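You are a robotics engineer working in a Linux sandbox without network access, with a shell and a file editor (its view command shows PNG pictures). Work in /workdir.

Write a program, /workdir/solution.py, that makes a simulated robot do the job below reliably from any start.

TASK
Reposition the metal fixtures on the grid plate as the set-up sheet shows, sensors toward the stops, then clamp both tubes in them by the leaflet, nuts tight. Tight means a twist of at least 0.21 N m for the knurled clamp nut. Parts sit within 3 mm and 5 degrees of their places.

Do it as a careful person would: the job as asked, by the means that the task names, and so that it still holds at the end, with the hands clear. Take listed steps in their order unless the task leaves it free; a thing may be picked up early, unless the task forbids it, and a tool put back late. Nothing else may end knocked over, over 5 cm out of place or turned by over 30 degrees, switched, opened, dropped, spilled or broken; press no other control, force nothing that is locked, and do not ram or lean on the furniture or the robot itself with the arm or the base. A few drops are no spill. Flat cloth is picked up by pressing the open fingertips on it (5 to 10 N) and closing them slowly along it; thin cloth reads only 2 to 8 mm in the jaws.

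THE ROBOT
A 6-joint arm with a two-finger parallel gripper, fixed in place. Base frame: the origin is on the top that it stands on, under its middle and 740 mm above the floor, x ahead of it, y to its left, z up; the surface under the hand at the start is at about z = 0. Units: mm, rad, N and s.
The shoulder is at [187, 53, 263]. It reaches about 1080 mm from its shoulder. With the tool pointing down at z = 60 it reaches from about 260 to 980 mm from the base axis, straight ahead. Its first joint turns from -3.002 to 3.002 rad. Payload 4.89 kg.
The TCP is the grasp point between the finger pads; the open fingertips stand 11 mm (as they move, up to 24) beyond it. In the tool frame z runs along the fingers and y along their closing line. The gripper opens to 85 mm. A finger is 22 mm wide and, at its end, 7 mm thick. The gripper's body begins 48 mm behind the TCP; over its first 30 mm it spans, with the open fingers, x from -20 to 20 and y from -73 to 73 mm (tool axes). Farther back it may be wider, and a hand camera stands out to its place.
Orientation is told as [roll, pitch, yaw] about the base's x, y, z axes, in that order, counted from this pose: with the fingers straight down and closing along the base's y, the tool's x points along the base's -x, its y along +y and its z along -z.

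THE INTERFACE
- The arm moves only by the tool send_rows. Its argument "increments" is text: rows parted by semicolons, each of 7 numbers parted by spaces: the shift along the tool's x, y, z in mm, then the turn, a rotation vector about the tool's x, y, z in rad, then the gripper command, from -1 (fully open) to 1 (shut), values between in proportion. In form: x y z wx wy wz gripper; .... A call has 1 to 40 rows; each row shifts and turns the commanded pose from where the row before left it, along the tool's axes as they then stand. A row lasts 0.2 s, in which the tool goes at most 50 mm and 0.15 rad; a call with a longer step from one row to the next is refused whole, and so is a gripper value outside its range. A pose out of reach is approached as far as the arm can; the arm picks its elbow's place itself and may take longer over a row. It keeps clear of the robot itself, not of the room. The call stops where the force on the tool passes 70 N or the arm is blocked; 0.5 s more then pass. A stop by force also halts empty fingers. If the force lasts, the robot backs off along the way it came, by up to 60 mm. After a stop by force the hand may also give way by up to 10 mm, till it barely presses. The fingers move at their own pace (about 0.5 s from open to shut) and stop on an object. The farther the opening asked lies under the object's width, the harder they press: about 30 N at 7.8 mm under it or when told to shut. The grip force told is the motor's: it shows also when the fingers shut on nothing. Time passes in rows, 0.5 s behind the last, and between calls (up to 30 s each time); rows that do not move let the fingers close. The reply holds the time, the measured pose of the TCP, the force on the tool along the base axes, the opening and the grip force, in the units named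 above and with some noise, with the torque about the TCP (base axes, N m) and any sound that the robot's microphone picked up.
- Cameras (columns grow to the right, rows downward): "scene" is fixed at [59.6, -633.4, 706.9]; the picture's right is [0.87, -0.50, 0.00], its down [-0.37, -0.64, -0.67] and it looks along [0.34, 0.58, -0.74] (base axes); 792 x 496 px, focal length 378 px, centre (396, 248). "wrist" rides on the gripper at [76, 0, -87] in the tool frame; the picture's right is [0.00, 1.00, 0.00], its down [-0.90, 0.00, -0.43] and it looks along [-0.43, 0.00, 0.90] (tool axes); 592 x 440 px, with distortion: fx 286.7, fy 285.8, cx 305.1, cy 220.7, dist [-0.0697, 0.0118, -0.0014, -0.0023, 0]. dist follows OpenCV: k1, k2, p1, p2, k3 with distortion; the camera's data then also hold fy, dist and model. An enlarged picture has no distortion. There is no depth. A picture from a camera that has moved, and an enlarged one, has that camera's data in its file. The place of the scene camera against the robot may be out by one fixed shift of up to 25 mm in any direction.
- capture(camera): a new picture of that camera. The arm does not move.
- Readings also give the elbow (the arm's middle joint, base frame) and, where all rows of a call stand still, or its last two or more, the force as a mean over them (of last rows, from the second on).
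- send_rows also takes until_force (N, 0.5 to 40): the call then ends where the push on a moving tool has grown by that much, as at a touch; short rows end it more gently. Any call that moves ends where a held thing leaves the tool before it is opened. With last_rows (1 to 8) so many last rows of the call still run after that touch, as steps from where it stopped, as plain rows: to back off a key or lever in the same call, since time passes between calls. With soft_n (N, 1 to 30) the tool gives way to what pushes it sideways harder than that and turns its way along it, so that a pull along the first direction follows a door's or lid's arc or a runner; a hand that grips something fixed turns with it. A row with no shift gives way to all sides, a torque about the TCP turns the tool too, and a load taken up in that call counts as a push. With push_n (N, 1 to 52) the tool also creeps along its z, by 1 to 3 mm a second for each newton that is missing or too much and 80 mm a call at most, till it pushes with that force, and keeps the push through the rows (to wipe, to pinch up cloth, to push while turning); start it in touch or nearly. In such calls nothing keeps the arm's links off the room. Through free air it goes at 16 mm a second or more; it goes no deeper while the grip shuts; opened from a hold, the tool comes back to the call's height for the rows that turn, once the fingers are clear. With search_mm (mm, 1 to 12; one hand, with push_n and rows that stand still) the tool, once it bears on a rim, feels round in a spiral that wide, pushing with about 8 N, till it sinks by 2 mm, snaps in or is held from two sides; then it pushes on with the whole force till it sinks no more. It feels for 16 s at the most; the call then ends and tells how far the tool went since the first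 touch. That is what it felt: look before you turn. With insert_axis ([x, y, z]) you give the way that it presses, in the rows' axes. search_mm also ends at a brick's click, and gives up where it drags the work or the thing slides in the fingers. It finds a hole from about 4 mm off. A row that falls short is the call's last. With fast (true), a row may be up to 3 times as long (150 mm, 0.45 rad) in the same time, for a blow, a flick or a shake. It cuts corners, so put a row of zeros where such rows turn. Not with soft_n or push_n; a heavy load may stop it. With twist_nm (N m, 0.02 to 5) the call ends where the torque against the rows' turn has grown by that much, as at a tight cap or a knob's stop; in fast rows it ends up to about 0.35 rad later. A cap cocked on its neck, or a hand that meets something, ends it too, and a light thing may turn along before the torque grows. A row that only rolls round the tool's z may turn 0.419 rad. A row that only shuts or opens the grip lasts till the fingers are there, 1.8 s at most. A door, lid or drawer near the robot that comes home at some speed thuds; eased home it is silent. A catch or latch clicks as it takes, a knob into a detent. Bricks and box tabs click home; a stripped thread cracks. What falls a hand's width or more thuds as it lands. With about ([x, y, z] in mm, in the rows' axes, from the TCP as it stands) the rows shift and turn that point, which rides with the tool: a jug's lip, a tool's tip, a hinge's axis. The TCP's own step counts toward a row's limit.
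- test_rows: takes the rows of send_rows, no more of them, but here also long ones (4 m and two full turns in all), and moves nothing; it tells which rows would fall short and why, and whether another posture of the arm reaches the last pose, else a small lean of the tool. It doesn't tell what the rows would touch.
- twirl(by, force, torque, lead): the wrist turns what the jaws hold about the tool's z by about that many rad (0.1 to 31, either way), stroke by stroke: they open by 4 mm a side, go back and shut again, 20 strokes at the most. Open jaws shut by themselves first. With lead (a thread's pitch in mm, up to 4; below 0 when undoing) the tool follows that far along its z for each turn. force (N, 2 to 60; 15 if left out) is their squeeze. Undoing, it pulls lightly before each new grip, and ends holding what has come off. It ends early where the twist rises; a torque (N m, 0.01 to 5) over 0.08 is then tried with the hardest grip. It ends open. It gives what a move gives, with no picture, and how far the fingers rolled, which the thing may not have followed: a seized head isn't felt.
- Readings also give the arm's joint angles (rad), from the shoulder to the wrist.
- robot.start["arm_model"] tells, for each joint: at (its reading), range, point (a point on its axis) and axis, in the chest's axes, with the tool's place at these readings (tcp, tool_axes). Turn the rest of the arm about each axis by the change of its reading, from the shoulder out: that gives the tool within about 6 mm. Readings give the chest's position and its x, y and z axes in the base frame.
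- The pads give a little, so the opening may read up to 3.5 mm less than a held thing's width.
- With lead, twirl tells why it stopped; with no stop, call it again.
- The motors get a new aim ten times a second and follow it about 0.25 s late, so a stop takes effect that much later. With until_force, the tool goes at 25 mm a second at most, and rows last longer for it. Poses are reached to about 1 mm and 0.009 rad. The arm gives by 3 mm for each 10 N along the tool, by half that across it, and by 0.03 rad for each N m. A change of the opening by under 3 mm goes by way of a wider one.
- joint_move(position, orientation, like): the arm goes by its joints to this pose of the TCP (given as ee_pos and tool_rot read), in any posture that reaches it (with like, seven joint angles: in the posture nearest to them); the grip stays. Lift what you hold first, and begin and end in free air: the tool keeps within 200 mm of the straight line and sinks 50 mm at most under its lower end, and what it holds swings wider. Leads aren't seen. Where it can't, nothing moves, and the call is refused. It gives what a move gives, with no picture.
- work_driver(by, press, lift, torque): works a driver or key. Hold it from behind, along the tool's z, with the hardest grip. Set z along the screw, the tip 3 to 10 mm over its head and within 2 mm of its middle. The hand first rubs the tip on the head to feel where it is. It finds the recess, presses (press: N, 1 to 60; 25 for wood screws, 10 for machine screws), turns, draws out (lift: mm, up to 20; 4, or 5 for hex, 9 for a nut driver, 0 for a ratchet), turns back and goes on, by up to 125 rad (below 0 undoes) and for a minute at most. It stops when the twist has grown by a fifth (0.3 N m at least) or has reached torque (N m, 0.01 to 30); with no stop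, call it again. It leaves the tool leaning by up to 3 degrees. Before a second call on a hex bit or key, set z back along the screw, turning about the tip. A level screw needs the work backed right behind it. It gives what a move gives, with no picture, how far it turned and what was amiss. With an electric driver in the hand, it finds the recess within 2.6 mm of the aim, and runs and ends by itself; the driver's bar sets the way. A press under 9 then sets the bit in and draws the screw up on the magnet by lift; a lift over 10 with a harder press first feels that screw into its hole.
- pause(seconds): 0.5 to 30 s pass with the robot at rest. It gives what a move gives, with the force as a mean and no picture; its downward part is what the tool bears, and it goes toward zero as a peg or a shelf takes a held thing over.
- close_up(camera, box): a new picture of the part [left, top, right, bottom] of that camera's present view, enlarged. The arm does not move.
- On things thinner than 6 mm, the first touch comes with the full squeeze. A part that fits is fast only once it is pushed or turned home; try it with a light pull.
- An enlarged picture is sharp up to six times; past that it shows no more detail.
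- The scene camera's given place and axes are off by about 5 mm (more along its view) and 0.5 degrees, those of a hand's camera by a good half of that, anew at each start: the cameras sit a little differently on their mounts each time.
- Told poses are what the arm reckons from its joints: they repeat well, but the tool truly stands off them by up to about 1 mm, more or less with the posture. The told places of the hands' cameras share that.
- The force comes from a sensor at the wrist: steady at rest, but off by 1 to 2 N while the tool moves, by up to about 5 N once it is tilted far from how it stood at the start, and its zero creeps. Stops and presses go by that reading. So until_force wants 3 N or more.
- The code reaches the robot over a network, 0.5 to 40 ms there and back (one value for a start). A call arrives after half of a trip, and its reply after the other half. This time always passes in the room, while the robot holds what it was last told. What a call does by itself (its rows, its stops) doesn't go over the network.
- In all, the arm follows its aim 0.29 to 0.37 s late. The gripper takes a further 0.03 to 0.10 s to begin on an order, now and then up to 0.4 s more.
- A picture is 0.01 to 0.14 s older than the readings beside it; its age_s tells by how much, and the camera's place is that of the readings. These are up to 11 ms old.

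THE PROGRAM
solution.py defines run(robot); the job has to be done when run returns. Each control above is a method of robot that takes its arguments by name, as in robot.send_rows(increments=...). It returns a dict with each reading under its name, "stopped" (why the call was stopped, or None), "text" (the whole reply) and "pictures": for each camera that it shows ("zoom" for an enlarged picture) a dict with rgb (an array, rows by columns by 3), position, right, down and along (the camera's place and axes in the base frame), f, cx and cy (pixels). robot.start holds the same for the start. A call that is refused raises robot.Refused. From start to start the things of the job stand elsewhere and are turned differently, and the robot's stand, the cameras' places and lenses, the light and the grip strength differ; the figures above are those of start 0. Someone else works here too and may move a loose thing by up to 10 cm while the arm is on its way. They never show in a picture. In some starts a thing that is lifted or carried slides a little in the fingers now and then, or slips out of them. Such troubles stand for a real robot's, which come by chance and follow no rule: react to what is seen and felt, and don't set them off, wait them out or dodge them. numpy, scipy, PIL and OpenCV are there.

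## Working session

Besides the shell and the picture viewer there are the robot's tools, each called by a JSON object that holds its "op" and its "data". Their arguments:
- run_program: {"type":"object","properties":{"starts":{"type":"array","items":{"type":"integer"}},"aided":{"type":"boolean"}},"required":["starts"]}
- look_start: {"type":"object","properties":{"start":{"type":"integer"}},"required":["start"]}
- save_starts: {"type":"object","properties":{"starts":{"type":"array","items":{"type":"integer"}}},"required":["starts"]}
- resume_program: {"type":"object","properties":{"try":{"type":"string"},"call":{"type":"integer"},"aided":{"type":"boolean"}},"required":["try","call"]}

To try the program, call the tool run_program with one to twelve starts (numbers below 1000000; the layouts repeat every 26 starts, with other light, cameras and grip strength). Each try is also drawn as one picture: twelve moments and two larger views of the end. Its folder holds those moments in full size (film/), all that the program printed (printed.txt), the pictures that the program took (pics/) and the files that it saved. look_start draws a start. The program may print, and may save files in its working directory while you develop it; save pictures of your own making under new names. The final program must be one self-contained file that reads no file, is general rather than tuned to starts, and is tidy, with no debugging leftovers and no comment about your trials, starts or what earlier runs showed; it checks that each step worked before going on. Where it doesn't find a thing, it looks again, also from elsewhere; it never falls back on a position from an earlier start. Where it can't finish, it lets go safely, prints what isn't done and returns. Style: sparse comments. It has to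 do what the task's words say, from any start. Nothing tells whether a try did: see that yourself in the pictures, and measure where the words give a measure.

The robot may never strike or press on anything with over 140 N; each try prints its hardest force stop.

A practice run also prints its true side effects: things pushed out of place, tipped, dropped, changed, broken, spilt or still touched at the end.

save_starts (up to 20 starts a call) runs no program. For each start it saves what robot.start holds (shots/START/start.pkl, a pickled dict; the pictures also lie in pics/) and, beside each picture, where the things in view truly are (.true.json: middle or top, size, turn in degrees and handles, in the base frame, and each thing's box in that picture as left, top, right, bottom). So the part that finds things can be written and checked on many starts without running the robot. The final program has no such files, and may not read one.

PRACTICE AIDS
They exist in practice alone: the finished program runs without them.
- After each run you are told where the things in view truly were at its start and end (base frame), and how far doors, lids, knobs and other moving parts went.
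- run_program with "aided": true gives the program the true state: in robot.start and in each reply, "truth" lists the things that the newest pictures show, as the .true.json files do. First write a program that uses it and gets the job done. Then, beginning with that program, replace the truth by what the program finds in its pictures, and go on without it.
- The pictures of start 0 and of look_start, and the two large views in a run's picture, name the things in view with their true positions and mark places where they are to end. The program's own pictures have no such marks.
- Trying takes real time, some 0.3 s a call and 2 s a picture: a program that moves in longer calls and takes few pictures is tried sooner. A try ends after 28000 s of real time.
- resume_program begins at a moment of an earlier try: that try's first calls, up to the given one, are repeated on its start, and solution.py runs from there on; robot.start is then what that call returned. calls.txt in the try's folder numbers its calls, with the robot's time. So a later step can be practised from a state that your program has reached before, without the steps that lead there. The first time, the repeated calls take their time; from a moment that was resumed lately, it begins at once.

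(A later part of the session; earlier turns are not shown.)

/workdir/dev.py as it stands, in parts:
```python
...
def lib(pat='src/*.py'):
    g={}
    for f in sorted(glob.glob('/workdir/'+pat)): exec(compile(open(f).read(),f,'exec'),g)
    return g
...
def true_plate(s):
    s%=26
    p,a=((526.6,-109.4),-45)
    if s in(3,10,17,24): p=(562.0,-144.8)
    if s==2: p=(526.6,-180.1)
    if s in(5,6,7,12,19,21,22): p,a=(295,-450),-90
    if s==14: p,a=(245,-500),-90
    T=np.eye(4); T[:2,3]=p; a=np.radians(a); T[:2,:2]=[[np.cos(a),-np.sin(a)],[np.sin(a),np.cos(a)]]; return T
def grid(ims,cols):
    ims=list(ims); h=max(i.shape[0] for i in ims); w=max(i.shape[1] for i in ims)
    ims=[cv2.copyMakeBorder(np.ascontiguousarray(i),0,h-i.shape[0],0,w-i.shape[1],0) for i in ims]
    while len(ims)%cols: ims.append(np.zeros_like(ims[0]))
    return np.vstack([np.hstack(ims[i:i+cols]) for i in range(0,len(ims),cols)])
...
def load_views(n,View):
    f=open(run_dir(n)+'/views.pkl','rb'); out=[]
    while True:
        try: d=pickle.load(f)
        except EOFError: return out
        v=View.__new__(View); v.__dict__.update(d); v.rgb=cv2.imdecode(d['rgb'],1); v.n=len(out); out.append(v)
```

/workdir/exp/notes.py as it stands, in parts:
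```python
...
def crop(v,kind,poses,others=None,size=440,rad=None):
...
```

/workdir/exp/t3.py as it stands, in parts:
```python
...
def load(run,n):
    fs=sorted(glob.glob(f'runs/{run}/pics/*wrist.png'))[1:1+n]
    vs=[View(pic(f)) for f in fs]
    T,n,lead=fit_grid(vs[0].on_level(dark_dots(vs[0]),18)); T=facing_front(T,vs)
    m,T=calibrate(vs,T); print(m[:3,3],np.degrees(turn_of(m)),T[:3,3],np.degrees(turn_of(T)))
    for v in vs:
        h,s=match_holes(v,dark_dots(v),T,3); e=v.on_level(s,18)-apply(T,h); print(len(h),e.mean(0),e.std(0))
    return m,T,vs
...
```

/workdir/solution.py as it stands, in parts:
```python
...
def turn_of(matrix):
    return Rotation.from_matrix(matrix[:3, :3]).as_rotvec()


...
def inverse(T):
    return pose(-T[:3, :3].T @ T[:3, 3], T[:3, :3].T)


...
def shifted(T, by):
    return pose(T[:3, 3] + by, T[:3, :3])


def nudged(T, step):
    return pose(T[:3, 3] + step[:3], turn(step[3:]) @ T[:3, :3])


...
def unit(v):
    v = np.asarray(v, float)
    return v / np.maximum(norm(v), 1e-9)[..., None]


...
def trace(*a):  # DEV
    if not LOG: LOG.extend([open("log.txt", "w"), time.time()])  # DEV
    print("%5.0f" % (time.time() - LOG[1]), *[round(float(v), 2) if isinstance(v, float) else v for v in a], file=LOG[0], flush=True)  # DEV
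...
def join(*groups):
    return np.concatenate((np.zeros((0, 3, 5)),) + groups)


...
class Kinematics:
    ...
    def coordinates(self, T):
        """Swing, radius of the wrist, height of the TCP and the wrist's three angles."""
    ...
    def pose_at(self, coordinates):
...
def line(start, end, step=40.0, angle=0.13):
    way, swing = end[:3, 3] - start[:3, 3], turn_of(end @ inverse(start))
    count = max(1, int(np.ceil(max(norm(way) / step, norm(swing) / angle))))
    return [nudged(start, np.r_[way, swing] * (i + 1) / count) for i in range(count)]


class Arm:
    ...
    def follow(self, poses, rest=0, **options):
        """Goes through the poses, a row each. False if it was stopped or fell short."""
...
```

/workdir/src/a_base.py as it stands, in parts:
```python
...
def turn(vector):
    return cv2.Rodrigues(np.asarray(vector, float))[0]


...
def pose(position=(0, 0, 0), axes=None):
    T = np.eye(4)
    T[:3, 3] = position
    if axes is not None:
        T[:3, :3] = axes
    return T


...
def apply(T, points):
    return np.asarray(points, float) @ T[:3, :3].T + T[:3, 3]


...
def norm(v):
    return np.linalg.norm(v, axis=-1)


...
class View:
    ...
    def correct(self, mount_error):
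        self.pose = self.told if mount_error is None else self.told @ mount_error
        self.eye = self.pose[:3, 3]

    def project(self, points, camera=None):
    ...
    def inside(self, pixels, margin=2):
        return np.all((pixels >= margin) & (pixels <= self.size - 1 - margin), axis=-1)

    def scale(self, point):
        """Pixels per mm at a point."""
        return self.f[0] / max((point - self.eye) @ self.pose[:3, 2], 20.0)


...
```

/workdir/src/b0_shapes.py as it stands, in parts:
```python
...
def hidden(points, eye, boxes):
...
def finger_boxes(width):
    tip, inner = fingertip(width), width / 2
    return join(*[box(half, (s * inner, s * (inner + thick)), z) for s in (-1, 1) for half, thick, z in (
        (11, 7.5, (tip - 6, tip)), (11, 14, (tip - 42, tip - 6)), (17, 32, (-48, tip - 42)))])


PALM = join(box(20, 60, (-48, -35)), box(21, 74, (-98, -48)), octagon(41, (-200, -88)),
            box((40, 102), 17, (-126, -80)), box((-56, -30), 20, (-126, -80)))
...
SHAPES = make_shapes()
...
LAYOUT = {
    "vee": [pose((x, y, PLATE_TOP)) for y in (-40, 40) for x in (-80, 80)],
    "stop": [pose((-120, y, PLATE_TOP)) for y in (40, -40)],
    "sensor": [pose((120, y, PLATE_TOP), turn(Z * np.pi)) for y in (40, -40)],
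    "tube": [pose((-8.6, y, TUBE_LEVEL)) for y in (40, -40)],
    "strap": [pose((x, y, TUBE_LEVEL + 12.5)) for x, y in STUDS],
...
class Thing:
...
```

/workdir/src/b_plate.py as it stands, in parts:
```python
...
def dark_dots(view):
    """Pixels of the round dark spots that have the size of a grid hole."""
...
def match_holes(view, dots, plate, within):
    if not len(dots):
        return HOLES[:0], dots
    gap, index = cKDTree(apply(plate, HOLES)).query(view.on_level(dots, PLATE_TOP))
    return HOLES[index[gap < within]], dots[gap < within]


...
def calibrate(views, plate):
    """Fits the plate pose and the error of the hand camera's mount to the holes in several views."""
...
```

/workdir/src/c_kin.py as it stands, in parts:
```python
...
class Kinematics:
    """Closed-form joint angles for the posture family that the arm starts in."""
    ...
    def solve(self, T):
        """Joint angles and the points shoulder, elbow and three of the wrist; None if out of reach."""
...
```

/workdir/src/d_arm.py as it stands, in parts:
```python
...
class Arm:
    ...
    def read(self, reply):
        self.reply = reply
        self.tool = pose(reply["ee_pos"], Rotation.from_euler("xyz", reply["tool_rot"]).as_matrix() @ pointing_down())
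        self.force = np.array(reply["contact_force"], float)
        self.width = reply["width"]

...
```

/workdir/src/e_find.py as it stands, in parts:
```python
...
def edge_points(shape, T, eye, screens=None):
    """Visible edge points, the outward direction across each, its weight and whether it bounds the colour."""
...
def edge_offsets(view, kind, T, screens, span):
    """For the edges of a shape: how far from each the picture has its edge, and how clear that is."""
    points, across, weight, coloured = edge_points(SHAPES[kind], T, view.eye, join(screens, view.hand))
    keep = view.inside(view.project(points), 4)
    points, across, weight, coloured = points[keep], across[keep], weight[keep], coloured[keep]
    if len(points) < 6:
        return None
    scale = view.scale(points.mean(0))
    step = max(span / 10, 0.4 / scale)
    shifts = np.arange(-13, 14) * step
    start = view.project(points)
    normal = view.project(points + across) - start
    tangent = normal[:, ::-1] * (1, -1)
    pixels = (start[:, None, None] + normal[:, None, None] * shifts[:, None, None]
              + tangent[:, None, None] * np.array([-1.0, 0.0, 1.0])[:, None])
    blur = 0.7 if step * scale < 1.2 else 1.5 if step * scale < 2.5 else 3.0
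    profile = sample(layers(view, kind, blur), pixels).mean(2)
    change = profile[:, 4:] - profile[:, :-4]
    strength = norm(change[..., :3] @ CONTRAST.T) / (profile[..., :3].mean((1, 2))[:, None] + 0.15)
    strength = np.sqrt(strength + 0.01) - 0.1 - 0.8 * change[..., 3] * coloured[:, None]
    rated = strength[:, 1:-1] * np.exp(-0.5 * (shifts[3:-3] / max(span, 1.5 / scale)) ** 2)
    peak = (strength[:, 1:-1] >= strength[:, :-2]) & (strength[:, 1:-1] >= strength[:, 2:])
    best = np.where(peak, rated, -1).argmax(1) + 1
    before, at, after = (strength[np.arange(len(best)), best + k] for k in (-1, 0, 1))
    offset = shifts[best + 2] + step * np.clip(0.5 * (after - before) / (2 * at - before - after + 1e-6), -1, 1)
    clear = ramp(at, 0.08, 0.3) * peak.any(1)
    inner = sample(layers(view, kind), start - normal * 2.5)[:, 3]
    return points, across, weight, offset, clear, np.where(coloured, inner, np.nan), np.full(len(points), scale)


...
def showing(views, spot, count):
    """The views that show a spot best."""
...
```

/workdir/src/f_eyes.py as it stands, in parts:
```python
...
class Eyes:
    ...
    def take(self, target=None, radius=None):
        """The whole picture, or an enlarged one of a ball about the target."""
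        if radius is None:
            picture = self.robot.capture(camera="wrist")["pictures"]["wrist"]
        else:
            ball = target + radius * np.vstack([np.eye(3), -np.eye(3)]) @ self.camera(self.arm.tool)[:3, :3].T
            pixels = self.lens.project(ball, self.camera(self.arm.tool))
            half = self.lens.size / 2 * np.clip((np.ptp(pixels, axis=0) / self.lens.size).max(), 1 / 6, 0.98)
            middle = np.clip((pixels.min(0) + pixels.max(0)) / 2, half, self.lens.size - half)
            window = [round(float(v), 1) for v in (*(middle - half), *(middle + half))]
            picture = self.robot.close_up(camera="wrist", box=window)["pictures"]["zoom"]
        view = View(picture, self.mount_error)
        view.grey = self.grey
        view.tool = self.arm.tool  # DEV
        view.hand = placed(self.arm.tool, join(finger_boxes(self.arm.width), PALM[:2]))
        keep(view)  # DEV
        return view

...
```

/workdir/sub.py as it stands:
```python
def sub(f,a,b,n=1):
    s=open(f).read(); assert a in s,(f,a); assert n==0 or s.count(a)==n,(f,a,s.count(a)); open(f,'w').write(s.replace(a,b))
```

View /workdir/tmp/a.png

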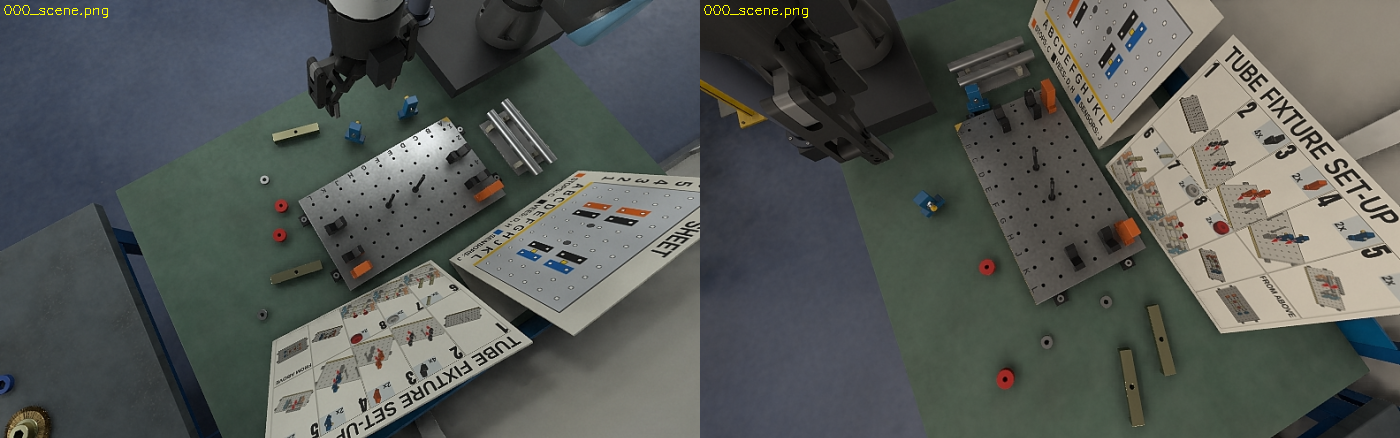

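```bash
cd /workdir && cat > exp/job1.py <<'E'
def run(robot):
    import pickle
    arm=Arm(robot); K=arm.reach; c0=K.coordinates(arm.tool); out=[]
    def scan(a,b):
        a,b=np.array(a),np.array(b)
        cs=[c0+(a-c0)*(i+1)/12 for i in range(12)]+[a+(b-a)*(i+1)/28 for i in range(28)]
        aim=arm.tool; rows=[]
        for c in cs:
            T=K.pose_at(c); s=inverse(aim)@T; aim=T; rows.append(" ".join(f"{v:.5f}" for v in (*s[:3,3],*turn_of(s),-1)))
        try: r=robot.test_rows(increments="; ".join(rows))
        except robot.Refused as e: r={'text':'REF '+str(e)}
        out.append((cs,r))
    for r in (330,400,500,600,700,800):
        for z in (25,100,170,250,380): scan((-1.5,r,z,0,np.pi/2,0),(-2.34,r,z,0,np.pi/2,0))
    for z in (40,120,200,300,380):
        for roll in (-2.9,-2.2,-1.5,-.75,0,.75,1.5,2.2):
            for p in (0,-.3,.3): scan((.3,400,z,p,np.pi/2,roll),(.3,120,z,p,np.pi/2,roll))
    pickle.dump(out,open('scan.pkl','wb'))
E
cat src/a_*.py src/b0*.py src/c_*.py src/d_*.py exp/job1.py > solution.py
```

```text
(no output)
```

{"op": "run_program", "data": {"starts": [6]}}

```text
start 6: the program ran to its end; ended at 5 s after 150 calls; force stops 0; side effects: none; picture: runs/010_start6/film.png
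truly, at the start (base frame, mm): vee fixture middle [275.0, -270.0, 30.0], turned 180.0 degrees; vee fixture middle [275.0, -630.0, 30.0], turned 180.0 degrees; vee fixture middle [355.0, -270.0, 30.0], turned 180.0 degrees; vee fixture middle [355.0, -630.0, 30.0], turned 180.0 degrees; end stop middle [395.0, -270.0, 43.0], turned 180.0 degrees; end stop middle [395.0, -630.0, 43.0], turned 180.0 degrees; sensor post middle [99.0, -305.0, 38.0], turned -13.0 degrees; sensor post middle [89.0, -461.0, 38.0], turned -50.0 degrees; cut tube middle [315.0, -77.0, 31.0], turned 0.0 degrees; cut tube middle [321.0, -128.0, 31.0], turned 0.0 degrees; clamp strap middle [320.0, -766.0, 10.0], turned -13.0 degrees; thick washer middle [364.0, -885.0, 4.0], turned 119.0 degrees; clamp strap middle [-4.0, -592.0, 10.0], turned -15.0 degrees; thick washer middle [67.0, -726.0, 4.0], turned 30.0 degrees; knurled clamp nut middle [156.0, -721.0, 10.0], turned -26.0 degrees; knurled clamp nut middle [220.0, -759.0, 10.0], turned 41.0 degrees
truly, at the end (base frame, mm): vee fixture middle [275.0, -270.0, 30.0], turned 180.0 degrees; vee fixture middle [275.0, -630.0, 30.0], turned 180.0 degrees; vee fixture middle [355.0, -270.0, 30.0], turned 180.0 degrees; vee fixture middle [355.0, -630.0, 30.0], turned 180.0 degrees; end stop middle [395.0, -270.0, 43.0], turned 180.0 degrees; end stop middle [395.0, -630.0, 43.0], turned 180.0 degrees; sensor post middle [99.0, -305.0, 38.0], turned -13.0 degrees; sensor post middle [89.0, -461.0, 38.0], turned -50.0 degrees; cut tube middle [315.0, -77.0, 31.0], turned 0.0 degrees; cut tube middle [321.0, -128.0, 31.0], turned 0.0 degrees; clamp strap middle [320.0, -766.0, 10.0], turned -13.0 degrees; thick washer middle [364.0, -885.0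, 4.0], turned 119.0 degrees; clamp strap middle [-4.0, -592.0, 10.0], turned -15.0 degrees; thick washer middle [67.0, -726.0, 4.0], turned 30.0 degrees; knurled clamp nut middle [156.0, -721.0, 10.0], turned -26.0 degrees; knurled clamp nut middle [220.0, -759.0, 10.0], turned 41.0 degrees
```

```bash
cd /workdir && cat > exp/t14.py <<'E'
from dev import *
import re
globals().update(lib())
K=Kinematics(pickle.load(open('shots/6/start.pkl','rb')))
D=pickle.load(open('runs/010_start6/scan.pkl','rb'))
print(D[17][1]['text'][:700]); print(list(D[17][1]))
o=[]
for i,(cs,r) in enumerate(D):
    m=re.findall(r'row (\d+): ([^;]*); short by ([\d.]+)',r['text'])
    if i<30:
        if not m: print(cs[-1][1:3],'-'); continue
        n=int(m[0][0])-1; c=cs[n].copy(); c[0]+=float(m[0][2])/np.hypot(c[1],133); q,p=K.solve(K.pose_at(c)); print(c[:3],p[1],round(q[1],2),len(m))
    else:
        o.append('%3d'%(cs[int(m[0][0])-1][1]) if m else '  -')
        if len(o)==24: print(cs[-1][2],' '.join(o[0::3]),'|',' '.join(o[1::3]),'|',' '.join(o[2::3])); o=[]
E
./py exp/t14.py
```

```text
would fall short: row 27, 28, 29, 30, 31, 32, 33, 34, 35, 36, 37, 38, 39, 40 (row 27: the arm would meet the robot's body; short by 18.0 mm and 0.035 rad; no clear posture reaches the last pose from here)
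['stopped', 'text', 'would fall short', 'pictures']
[ -1.86 330.    25.  ] [  12.57 -159.93  653.98] 0.4 1
[ -1.85 330.   100.  ] [ 48.61 -40.35 686.01] 0.1 1
[ -1.86 330.   170.  ] [ 74.61  49.27 684.97] -0.12 1
[ -1.87 330.   250.  ] [ 94.69 113.47 671.19] -0.28 1
[ -1.88 330.   380.  ] [108.2  153.02 656.64] -0.39 1
[ -1.89 400.    25.  ] [   0.14 -180.2   643.31] 0.46 1
[ -1.94 400.   100.  ] [ 25.4  -89.92 677.02] 0.23 1
[ -1.91 400.   170.  ] [ 53.   -19.95 687.56] 0.05 1
[ -1.89 400.   250.  ] [ 72.7   38.52 686.15] -0.1 1
[ -1.88 400.   380.  ] [ 86.37  83.77 678.91] -0.21 1
[ -1.95 500.    25.  ] [ -26.24 -213.38  620.37] 0.57 1
[ -1.89 500.   100.  ] [   8.05 -155.65  655.13] 0.4 1
[ -1.98 500.   170.  ] [ 16.96 -99.49 674.03] 0.26 1
[ -2. 500. 250.] [ 35.84 -53.02 684.07] 0.14 1
[ -2. 500. 380.] [ 54.34 -12.36 687.87] 0.03 1
[ -2.04 600.    25.  ] [ -64.25 -244.65  587.64] 0.7 1
[ -1.96 600.   100.  ] [ -25.66 -209.55  622.77] 0.56 1
[ -1.92 600.   170.  ] [  -3.49 -173.97  645.62] 0.45 1
[ -1.89 600.   250.  ] [  13.4  -139.15  661.95] 0.35 1
[ -1.92 600.   380.  ] [  21.81 -104.64  673.23] 0.27 1
[ -2.25 700.    25.  ] [-141.89 -249.09  542.04] 0.85 1
[ -2.06 700.   100.  ] [ -74.24 -252.91  577.15] 0.74 1
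[ -1.99 700.   170.  ] [ -45.31 -234.34  601.64] 0.65 1
[ -1.96 700.   250.  ] [ -27.84 -212.26  620.65] 0.57 1
[ -1.94 700.   380.  ] [ -15.99 -193.84  633.59] 0.51 1
[800.  25.] -
[800. 100.] -
[ -2.32 800.   170.  ] [-163.68 -239.17  533.98] 0.88 1
[ -2.16 800.   250.  ] [-113.77 -259.74  551.12] 0.83 1
[ -2.18 800.   380.  ] [-119.02 -259.22  548.35] 0.83 1
40.0 240 240 240 240 240 240 240 240 | 240 240 240 240 240 240 240 240 | 240 240 230 240 240 230 230 230
120.0 210 210 210 210 210 210 210 210 | 230 220 220 230 230 230 220 220 | 190 190 190 190 210 190 190 190
200.0 140 140 160 130 170 130 160 140 | 160 160 160 160 160 160 160 160 | 170 200 210 190 200 180 210 200
300.0   - 120 130   -   -   - 130 120 |   -   -   -   -   -   -   -   - | 160 180 190 180 150 180 190 190
380.0   -   -   -   -   -   -   -   - |   -   -   -   -   -   -   -   - |   -   -   -   -   -   -   -   -
```

```bash
cd /workdir && cat > /tmp/e.py <<'E'
from sub import sub
sub('src/e_find.py','''    points, across, weight, coloured = edge_points(SHAPES[kind], T, view.eye, join(screens, view.hand))
    keep = view.inside(view.project(points), 4)
''','''    points, across, weight, coloured = edge_points(SHAPES[kind], T, view.eye, screens)
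    keep = view.inside(view.project(points), 4) & ~hidden(2 * points - view.eye, view.eye, view.hand)
''')
sub('src/f_eyes.py','join(finger_boxes(self.arm.width), PALM[:2])','join(finger_boxes(self.arm.width - 4), PALM[1:2])')
E
./py /tmp/e.py; cat > exp/t15.py <<'E'
from exp.notes import *
src=open('src/b0_shapes.py').read()
V=[]
for run,s in(('9_6',6),('9_11',11)):
    vs=load_views(run,View); P=true_plate(s); m,p=calibrate(vs[:13],P)
    for v in vs[36:66] if s==6 else vs[39:48]:
        v.correct(m); h,d=match_holes(v,dark_dots(v),p,3)
        if len(h)<10: continue
        r=least_squares(lambda x:(v.project(apply(P,h),v.told@pose(x[:3],turn(x[3:])))-d).ravel(),np.zeros(6),loss='soft_l1',f_scale=.3,x_scale='jac').x
        v.correct(pose(r[:3],turn(r[3:]))); v.P=P; v.s=s; V.append(v)
print([(v.s,v.n) for v in V])
ims=[]
for kind in sys.argv[1:]:
    c=sorted([(-v.scale((v.P@g)[:3,3]),i,j) for i,v in enumerate(V) for j,g in enumerate(LAYOUT[kind]) if showing([v],Thing(kind,v.P@g).middle,1) and v.inside(v.project(Thing(kind,v.P@g).middle),40)])
    for _,i,j in c[:12:3]: ims.append(crop(V[i],kind,[V[i].P@LAYOUT[kind][j]]))
cv2.imwrite('tmp/a.png',grid(ims,4))
E
./py exp/t15.py sensor stop vee
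```

```text
[(6, 38), (6, 39), (6, 41), (6, 42), (6, 48), (6, 49), (6, 51), (6, 54), (6, 60), (6, 63), (11, 41), (11, 42), (11, 44), (11, 45), (11, 47)]
```

View /workdir/tmp/a.png

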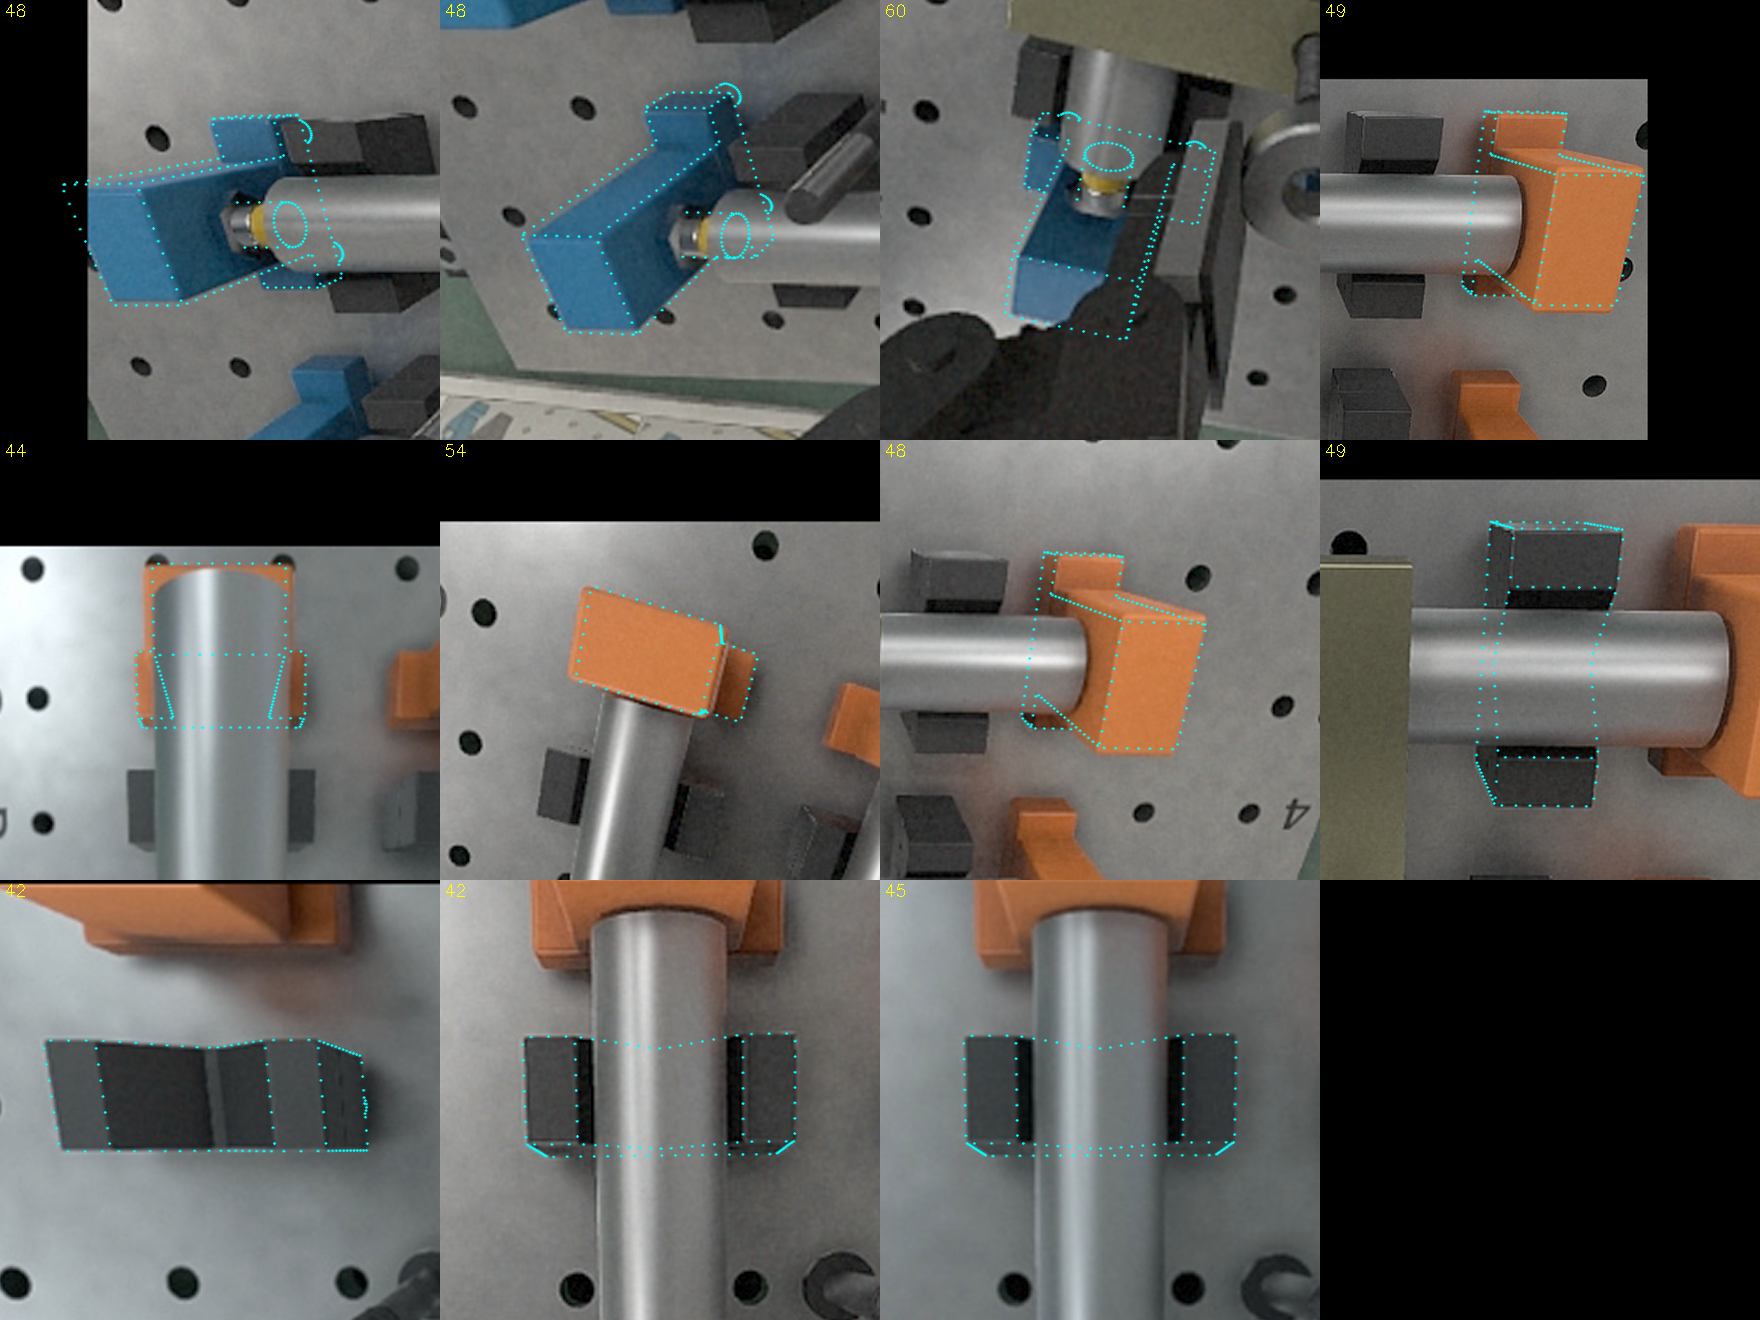

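```bash
cd /workdir && cat > /tmp/e.py <<'E'
import re,numpy as np
R=[]
for f in ('runs/009_start6/log.txt','runs/009_start11/log.txt'):
    prev=None
    for l in open(f):
        m=re.match(r'\s*\d+ rows (\d+) (\{.*?\}) \[(.*?)\] \[(.*?)\] \[.*?\] \S+ (\S+)',l)
        if m:
            p=np.array(m[3].split(),float); e=np.array(m[4].split(),float)
            if prev is not None and m[5]=='None' and 'out of' not in l: R.append((np.linalg.norm(p-prev),np.linalg.norm(e),m[2]!='{}'))
            prev=p
R=np.array(R)
for a,b in zip([0,.3,1,2,5,8,12,22,40,80],[.3,1,2,5,8,12,22,40,80,2000]):
    x=R[(R[:,0]>=a)&(R[:,0]<b)]
    if len(x): print(a,b,len(x),np.percentile(x[:,1],[10,50,90]).round(2),x[:,2].mean().round(1))
E
python3 /tmp/e.py; sed -n '/in hand 17/,/short/p' runs/009_start6/log.txt | cut -c1-110;  sed -n '/in hand 32/,/short/p' runs/009_start6/log.txt | cut -c1-110
```

```text
0 0.3 124 [0.   0.28 0.81] 0.0
0.3 1 47 [0.3  0.57 1.34] 0.0
1 2 103 [0.5  0.8  1.18] 0.0
2 5 8 [0.46 0.96 1.15] 0.0
5 8 10 [0.   0.41 0.99] 0.1
8 12 23 [0.37 0.52 0.97] 0.1
12 22 38 [0.48 0.74 1.24] 0.9
22 40 46 [0.38 0.66 1.01] 0.6
40 80 41 [0.24 0.66 1.1 ] 0.0
80 2000 166 [0.46 0.95 1.78] 0.0
   85 in hand 17 0.98 [-0.08 -0.13  2.05] [-0.06  5.38 -0.05] plate [-0.28 -0.58  0.38]
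   86 rows 3 {} [ 253.6 -530.1   64.8] [0.41 0.08 0.29] [-0.3  0.6 -2.3] 20.1 None ['t: 114.1', 'wrist_torque:
   87 rows 2 {} [ 252.9 -529.5   63.9] [-0.29  0.68 -0.61] [ 0.   0.4 -2.7] 20.1 None ['t: 115.1', 'wrist_torq
   87 rows 2 {} [ 253.3 -530.7   64.2] [ 0.11 -0.52 -0.31] [-0.1  0.3 -2.3] 20.1 None ['t: 116.1', 'wrist_torq
   88 rows 8 {'until_force': 8} [ 253.2 -531.    62.5] [ 0.12 -1.34 19.68] [-0.6  1.4 -2.4] 20.1 stopped in ro
   88 short [ 0.01 -0.82 15.99] [-0.6  1.4 -2.4]
  162 in hand 32 1.14 [ 1.66 -1.82 -0.88] [0.39 0.62 0.15] plate [ 0.88 -0.93  0.49]
  163 rows 2 {} [ 336.1 -569.2   93.6] [ 0.13 -0.46  0.21] [-0.2  1.5 -1.8] 28.1 None ['t: 257.6', 'wrist_torq
  163 rows 2 {} [ 336.1 -569.    93.4] [ 0.13 -0.26  0.01] [-0.2  0.7 -1.3] 28.1 None ['t: 258.6', 'wrist_torq
  164 rows 2 {} [ 335.3 -568.3   93.6] [-0.67  0.44  0.21] [ 0.1  0.8 -1.9] 28.1 None ['t: 259.6', 'wrist_torq
  165 rows 8 {'until_force': 8} [ 335.8 -569.7   74.5] [-0.85 -0.51  3.31] [-0.3  0.8  0.3] 28.1 stopped in ro
  165 short [-0.17 -0.96 -0.89] [-0.3  0.8  0.3]
```

```bash
cd /workdir && ls src && grep -n "15" src/b0_shapes.py | head; cat > exp/job2.py <<'E'
def run(robot):
    arm=Arm(robot); rng=np.random.default_rng(0)
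    def err(): return np.r_[(arm.tool-arm.aim)[:3,3],1000*turn_of(arm.tool@inverse(arm.aim))]
    arm.follow(line(arm.aim,shifted(arm.aim,(100,100,-150))))
    def test(name,f,n=6,rows=1,**o):
        d=[]
        for i in range(n):
            e=err(); s=f(i); arm.follow([nudged(arm.aim,s*(k+1)/rows) for k in range(rows)],**o); x=err()-e; d.append('%.1f/%.0f(%.1f/%.0f)'%(norm(x[:3]),norm(x[3:]),norm(err()[:3]),norm(err()[3:])))
        trace('T',name,*d)
    u=lambda: unit(rng.normal(size=3))
    for L in (0.3,0.7,1.5,3,6,12,25): test(f'shift {L}',lambda i:np.r_[u()*L,0,0,0])
    for L in (0.001,0.002,0.004,0.008,0.02): test(f'turn {L}',lambda i:np.r_[0,0,0,u()*L])
    test('shift 0.7 rest',lambda i:np.r_[u()*.7,0,0,0],rest=1)
    test('down 1',lambda i:np.r_[0,0,-1,0,0,0],10)
    test('down 10 in 10',lambda i:np.r_[0,0,10*(-1)**i,0,0,0],rows=10)
    test('down 10 in 30',lambda i:np.r_[0,0,10*(-1)**i,0,0,0],rows=30)
    test('down 2 guard',lambda i:np.r_[0,0,-2,0,0,0],until_force=8)
    test('down 6 guard',lambda i:np.r_[0,0,6*(-1)**i,0,0,0],rows=3,until_force=8)
    test('push',lambda i:np.zeros(6),3,push_n=3)
E
cat src/a_*.py src/b0*.py src/c_*.py src/d_*.py exp/job2.py > solution.py
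```

```text
a_base.py
a_dev.py
b0_shapes.py
b_plate.py
c_kin.py
d_arm.py
e_find.py
e_world.py
f_eyes.py
g_plan.py
h_look.py
i_job.py
64:    return 24.0 + 57.15 * (np.sqrt(1 - (width / 114.3 - 0.103) ** 2) - 0.9947)
75:ROBOT_FOOT = join(box((-122, 153), (-220, 136), (0, 102)), placed(pose((60, 0, 0)), octagon(85, (100, 340))),
160:    post = [block(10, 26, (0, 12)), block(10, 15, (12, 62))]
161:    post_boxes = join(box(10, 26, (0, 12)), box(10, 15, (12, 62)))
```

{"op": "run_program", "data": {"starts": [6]}}

```text
start 6: the program ran to its end; ended at 143 s after 116 calls; force stops 0; side effects: none; picture: runs/011_start6/film.png
truly, at the start (base frame, mm): vee fixture middle [275.0, -270.0, 30.0], turned 180.0 degrees; vee fixture middle [275.0, -630.0, 30.0], turned 180.0 degrees; vee fixture middle [355.0, -270.0, 30.0], turned 180.0 degrees; vee fixture middle [355.0, -630.0, 30.0], turned 180.0 degrees; end stop middle [395.0, -270.0, 43.0], turned 180.0 degrees; end stop middle [395.0, -630.0, 43.0], turned 180.0 degrees; sensor post middle [99.0, -305.0, 38.0], turned -13.0 degrees; sensor post middle [89.0, -461.0, 38.0], turned -50.0 degrees; cut tube middle [315.0, -77.0, 31.0], turned 0.0 degrees; cut tube middle [321.0, -128.0, 31.0], turned 0.0 degrees; clamp strap middle [320.0, -766.0, 10.0], turned -13.0 degrees; thick washer middle [364.0, -885.0, 4.0], turned 119.0 degrees; clamp strap middle [-4.0, -592.0, 10.0], turned -15.0 degrees; thick washer middle [67.0, -726.0, 4.0], turned 30.0 degrees; knurled clamp nut middle [156.0, -721.0, 10.0], turned -26.0 degrees; knurled clamp nut middle [220.0, -759.0, 10.0], turned 41.0 degrees
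truly, at the end (base frame, mm): vee fixture middle [275.0, -270.0, 30.0], turned 180.0 degrees; vee fixture middle [275.0, -630.0, 30.0], turned 180.0 degrees; vee fixture middle [355.0, -270.0, 30.0], turned 180.0 degrees; vee fixture middle [355.0, -630.0, 30.0], turned 180.0 degrees; end stop middle [395.0, -270.0, 43.0], turned 180.0 degrees; end stop middle [395.0, -630.0, 43.0], turned 180.0 degrees; sensor post middle [99.0, -305.0, 38.0], turned -13.0 degrees; sensor post middle [89.0, -461.0, 38.0], turned -50.0 degrees; cut tube middle [315.0, -77.0, 31.0], turned 0.0 degrees; cut tube middle [321.0, -128.0, 31.0], turned 0.0 degrees; clamp strap middle [320.0, -766.0, 10.0], turned -13.0 degrees; thick washer middle [364.0, -885.0, 4.0], turned 119.0 degrees; clamp strap middle [-4.0, -592.0, 10.0], turned -15.0 degrees; thick washer middle [67.0, -726.0, 4.0], turned 30.0 degrees; knurled clamp nut middle [156.0, -721.0, 10.0], turned -26.0 degrees; knurled clamp nut middle [220.0, -759.0, 10.0], turned 41.0 degrees
```

```bash
cd /workdir && grep " T " $(ls -d runs/* | tail -1)/log.txt
```

```text
    2 T shift 0.3 0.4/4(0.8/0) 1.0/2(0.6/2) 0.4/0(0.3/2) 0.3/0(0.5/2) 0.9/2(1.1/0) 0.8/0(0.8/0)
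    4 T shift 0.7 0.4/2(0.7/2) 0.6/0(0.3/2) 0.8/0(1.0/2) 0.7/0(0.7/2) 0.7/2(0.8/0) 0.9/2(0.5/2)
    6 T shift 1.5 0.8/2(0.5/0) 0.2/2(0.5/2) 0.4/0(0.4/2) 1.0/2(1.0/0) 0.5/2(0.6/2) 0.5/2(0.8/0)
    8 T shift 3 1.3/0(0.8/0) 0.5/2(0.5/2) 1.1/2(0.7/0) 0.9/0(0.4/0) 0.4/2(0.4/2) 0.2/2(0.5/0)
   10 T shift 6 0.4/2(0.3/2) 0.3/3(0.3/2) 0.8/2(0.6/0) 0.5/0(0.7/0) 0.7/0(0.6/0) 1.1/2(1.0/2)
   12 T shift 12 0.9/2(0.4/0) 0.5/0(0.6/0) 0.5/3(0.9/3) 0.4/3(0.5/0) 0.5/3(0.5/3) 0.3/3(0.7/0)
   14 T shift 25 0.6/1(0.8/1) 0.4/3(0.6/2) 0.7/0(0.9/2) 0.4/2(1.0/3) 0.6/2(0.7/2) 0.8/3(0.7/1)
   16 T turn 0.001 0.2/3(0.6/2) 0.0/1(0.6/2) 0.1/1(0.7/2) 0.1/3(0.6/1) 0.1/1(0.7/2) 0.1/2(0.6/2)
   18 T turn 0.002 0.0/3(0.6/2) 0.1/4(0.7/2) 0.1/3(0.6/2) 0.1/2(0.7/4) 0.1/2(0.6/5) 0.1/2(0.7/6)
   20 T turn 0.004 0.1/5(0.6/5) 0.1/5(0.7/7) 0.1/4(0.6/4) 0.0/6(0.6/7) 0.0/5(0.6/7) 0.0/9(0.6/4)
   22 T turn 0.008 0.0/9(0.6/5) 0.1/6(0.5/5) 0.2/9(0.7/6) 0.1/5(0.6/4) 0.1/3(0.7/3) 0.1/8(0.7/6)
   24 T turn 0.02 0.1/6(0.7/5) 0.3/7(0.6/6) 0.5/5(0.5/5) 0.6/3(0.8/3) 1.0/3(0.6/3) 0.5/8(0.4/6)
   26 T shift 0.7 rest 0.6/2(0.9/4) 1.0/0(0.3/4) 0.7/0(0.7/4) 0.3/0(1.0/4) 0.6/0(1.1/4) 0.7/0(0.4/4)
   29 T down 1 0.3/0(0.5/4) 0.4/0(0.5/4) 0.5/0(0.3/4) 0.3/0(0.5/4) 0.1/0(0.4/4) 0.2/0(0.4/4) 0.1/0(0.3/4) 1.1/0(1.0/4) 0.1/0(1.0/4) 0.5/0(1.0/4)
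   34 T down 10 in 10 0.4/0(0.8/4) 0.8/0(0.7/4) 0.9/0(0.7/4) 1.0/0(0.4/4) 0.1/0(0.4/4) 0.6/0(0.8/4)
   45 T down 10 in 30 1.8/0(1.2/4) 1.5/0(0.5/4) 0.8/0(0.6/4) 0.3/0(0.5/4) 0.9/0(1.2/4) 1.5/0(0.7/4)
   46 T down 2 guard 0.1/0(0.7/4) 0.3/0(0.4/4) 0.2/0(0.3/4) 0.2/0(0.5/4) 0.3/0(0.5/4) 0.3/0(0.5/4)
   49 T down 6 guard 0.3/0(0.6/4) 0.3/0(0.9/4) 0.1/0(0.8/4) 0.2/0(1.0/4) 0.8/0(0.3/4) 0.5/0(0.7/4)
   50 T push 0.9/0(0.8/4) 1.1/0(1.7/4) 1.0/0(2.7/4)
```

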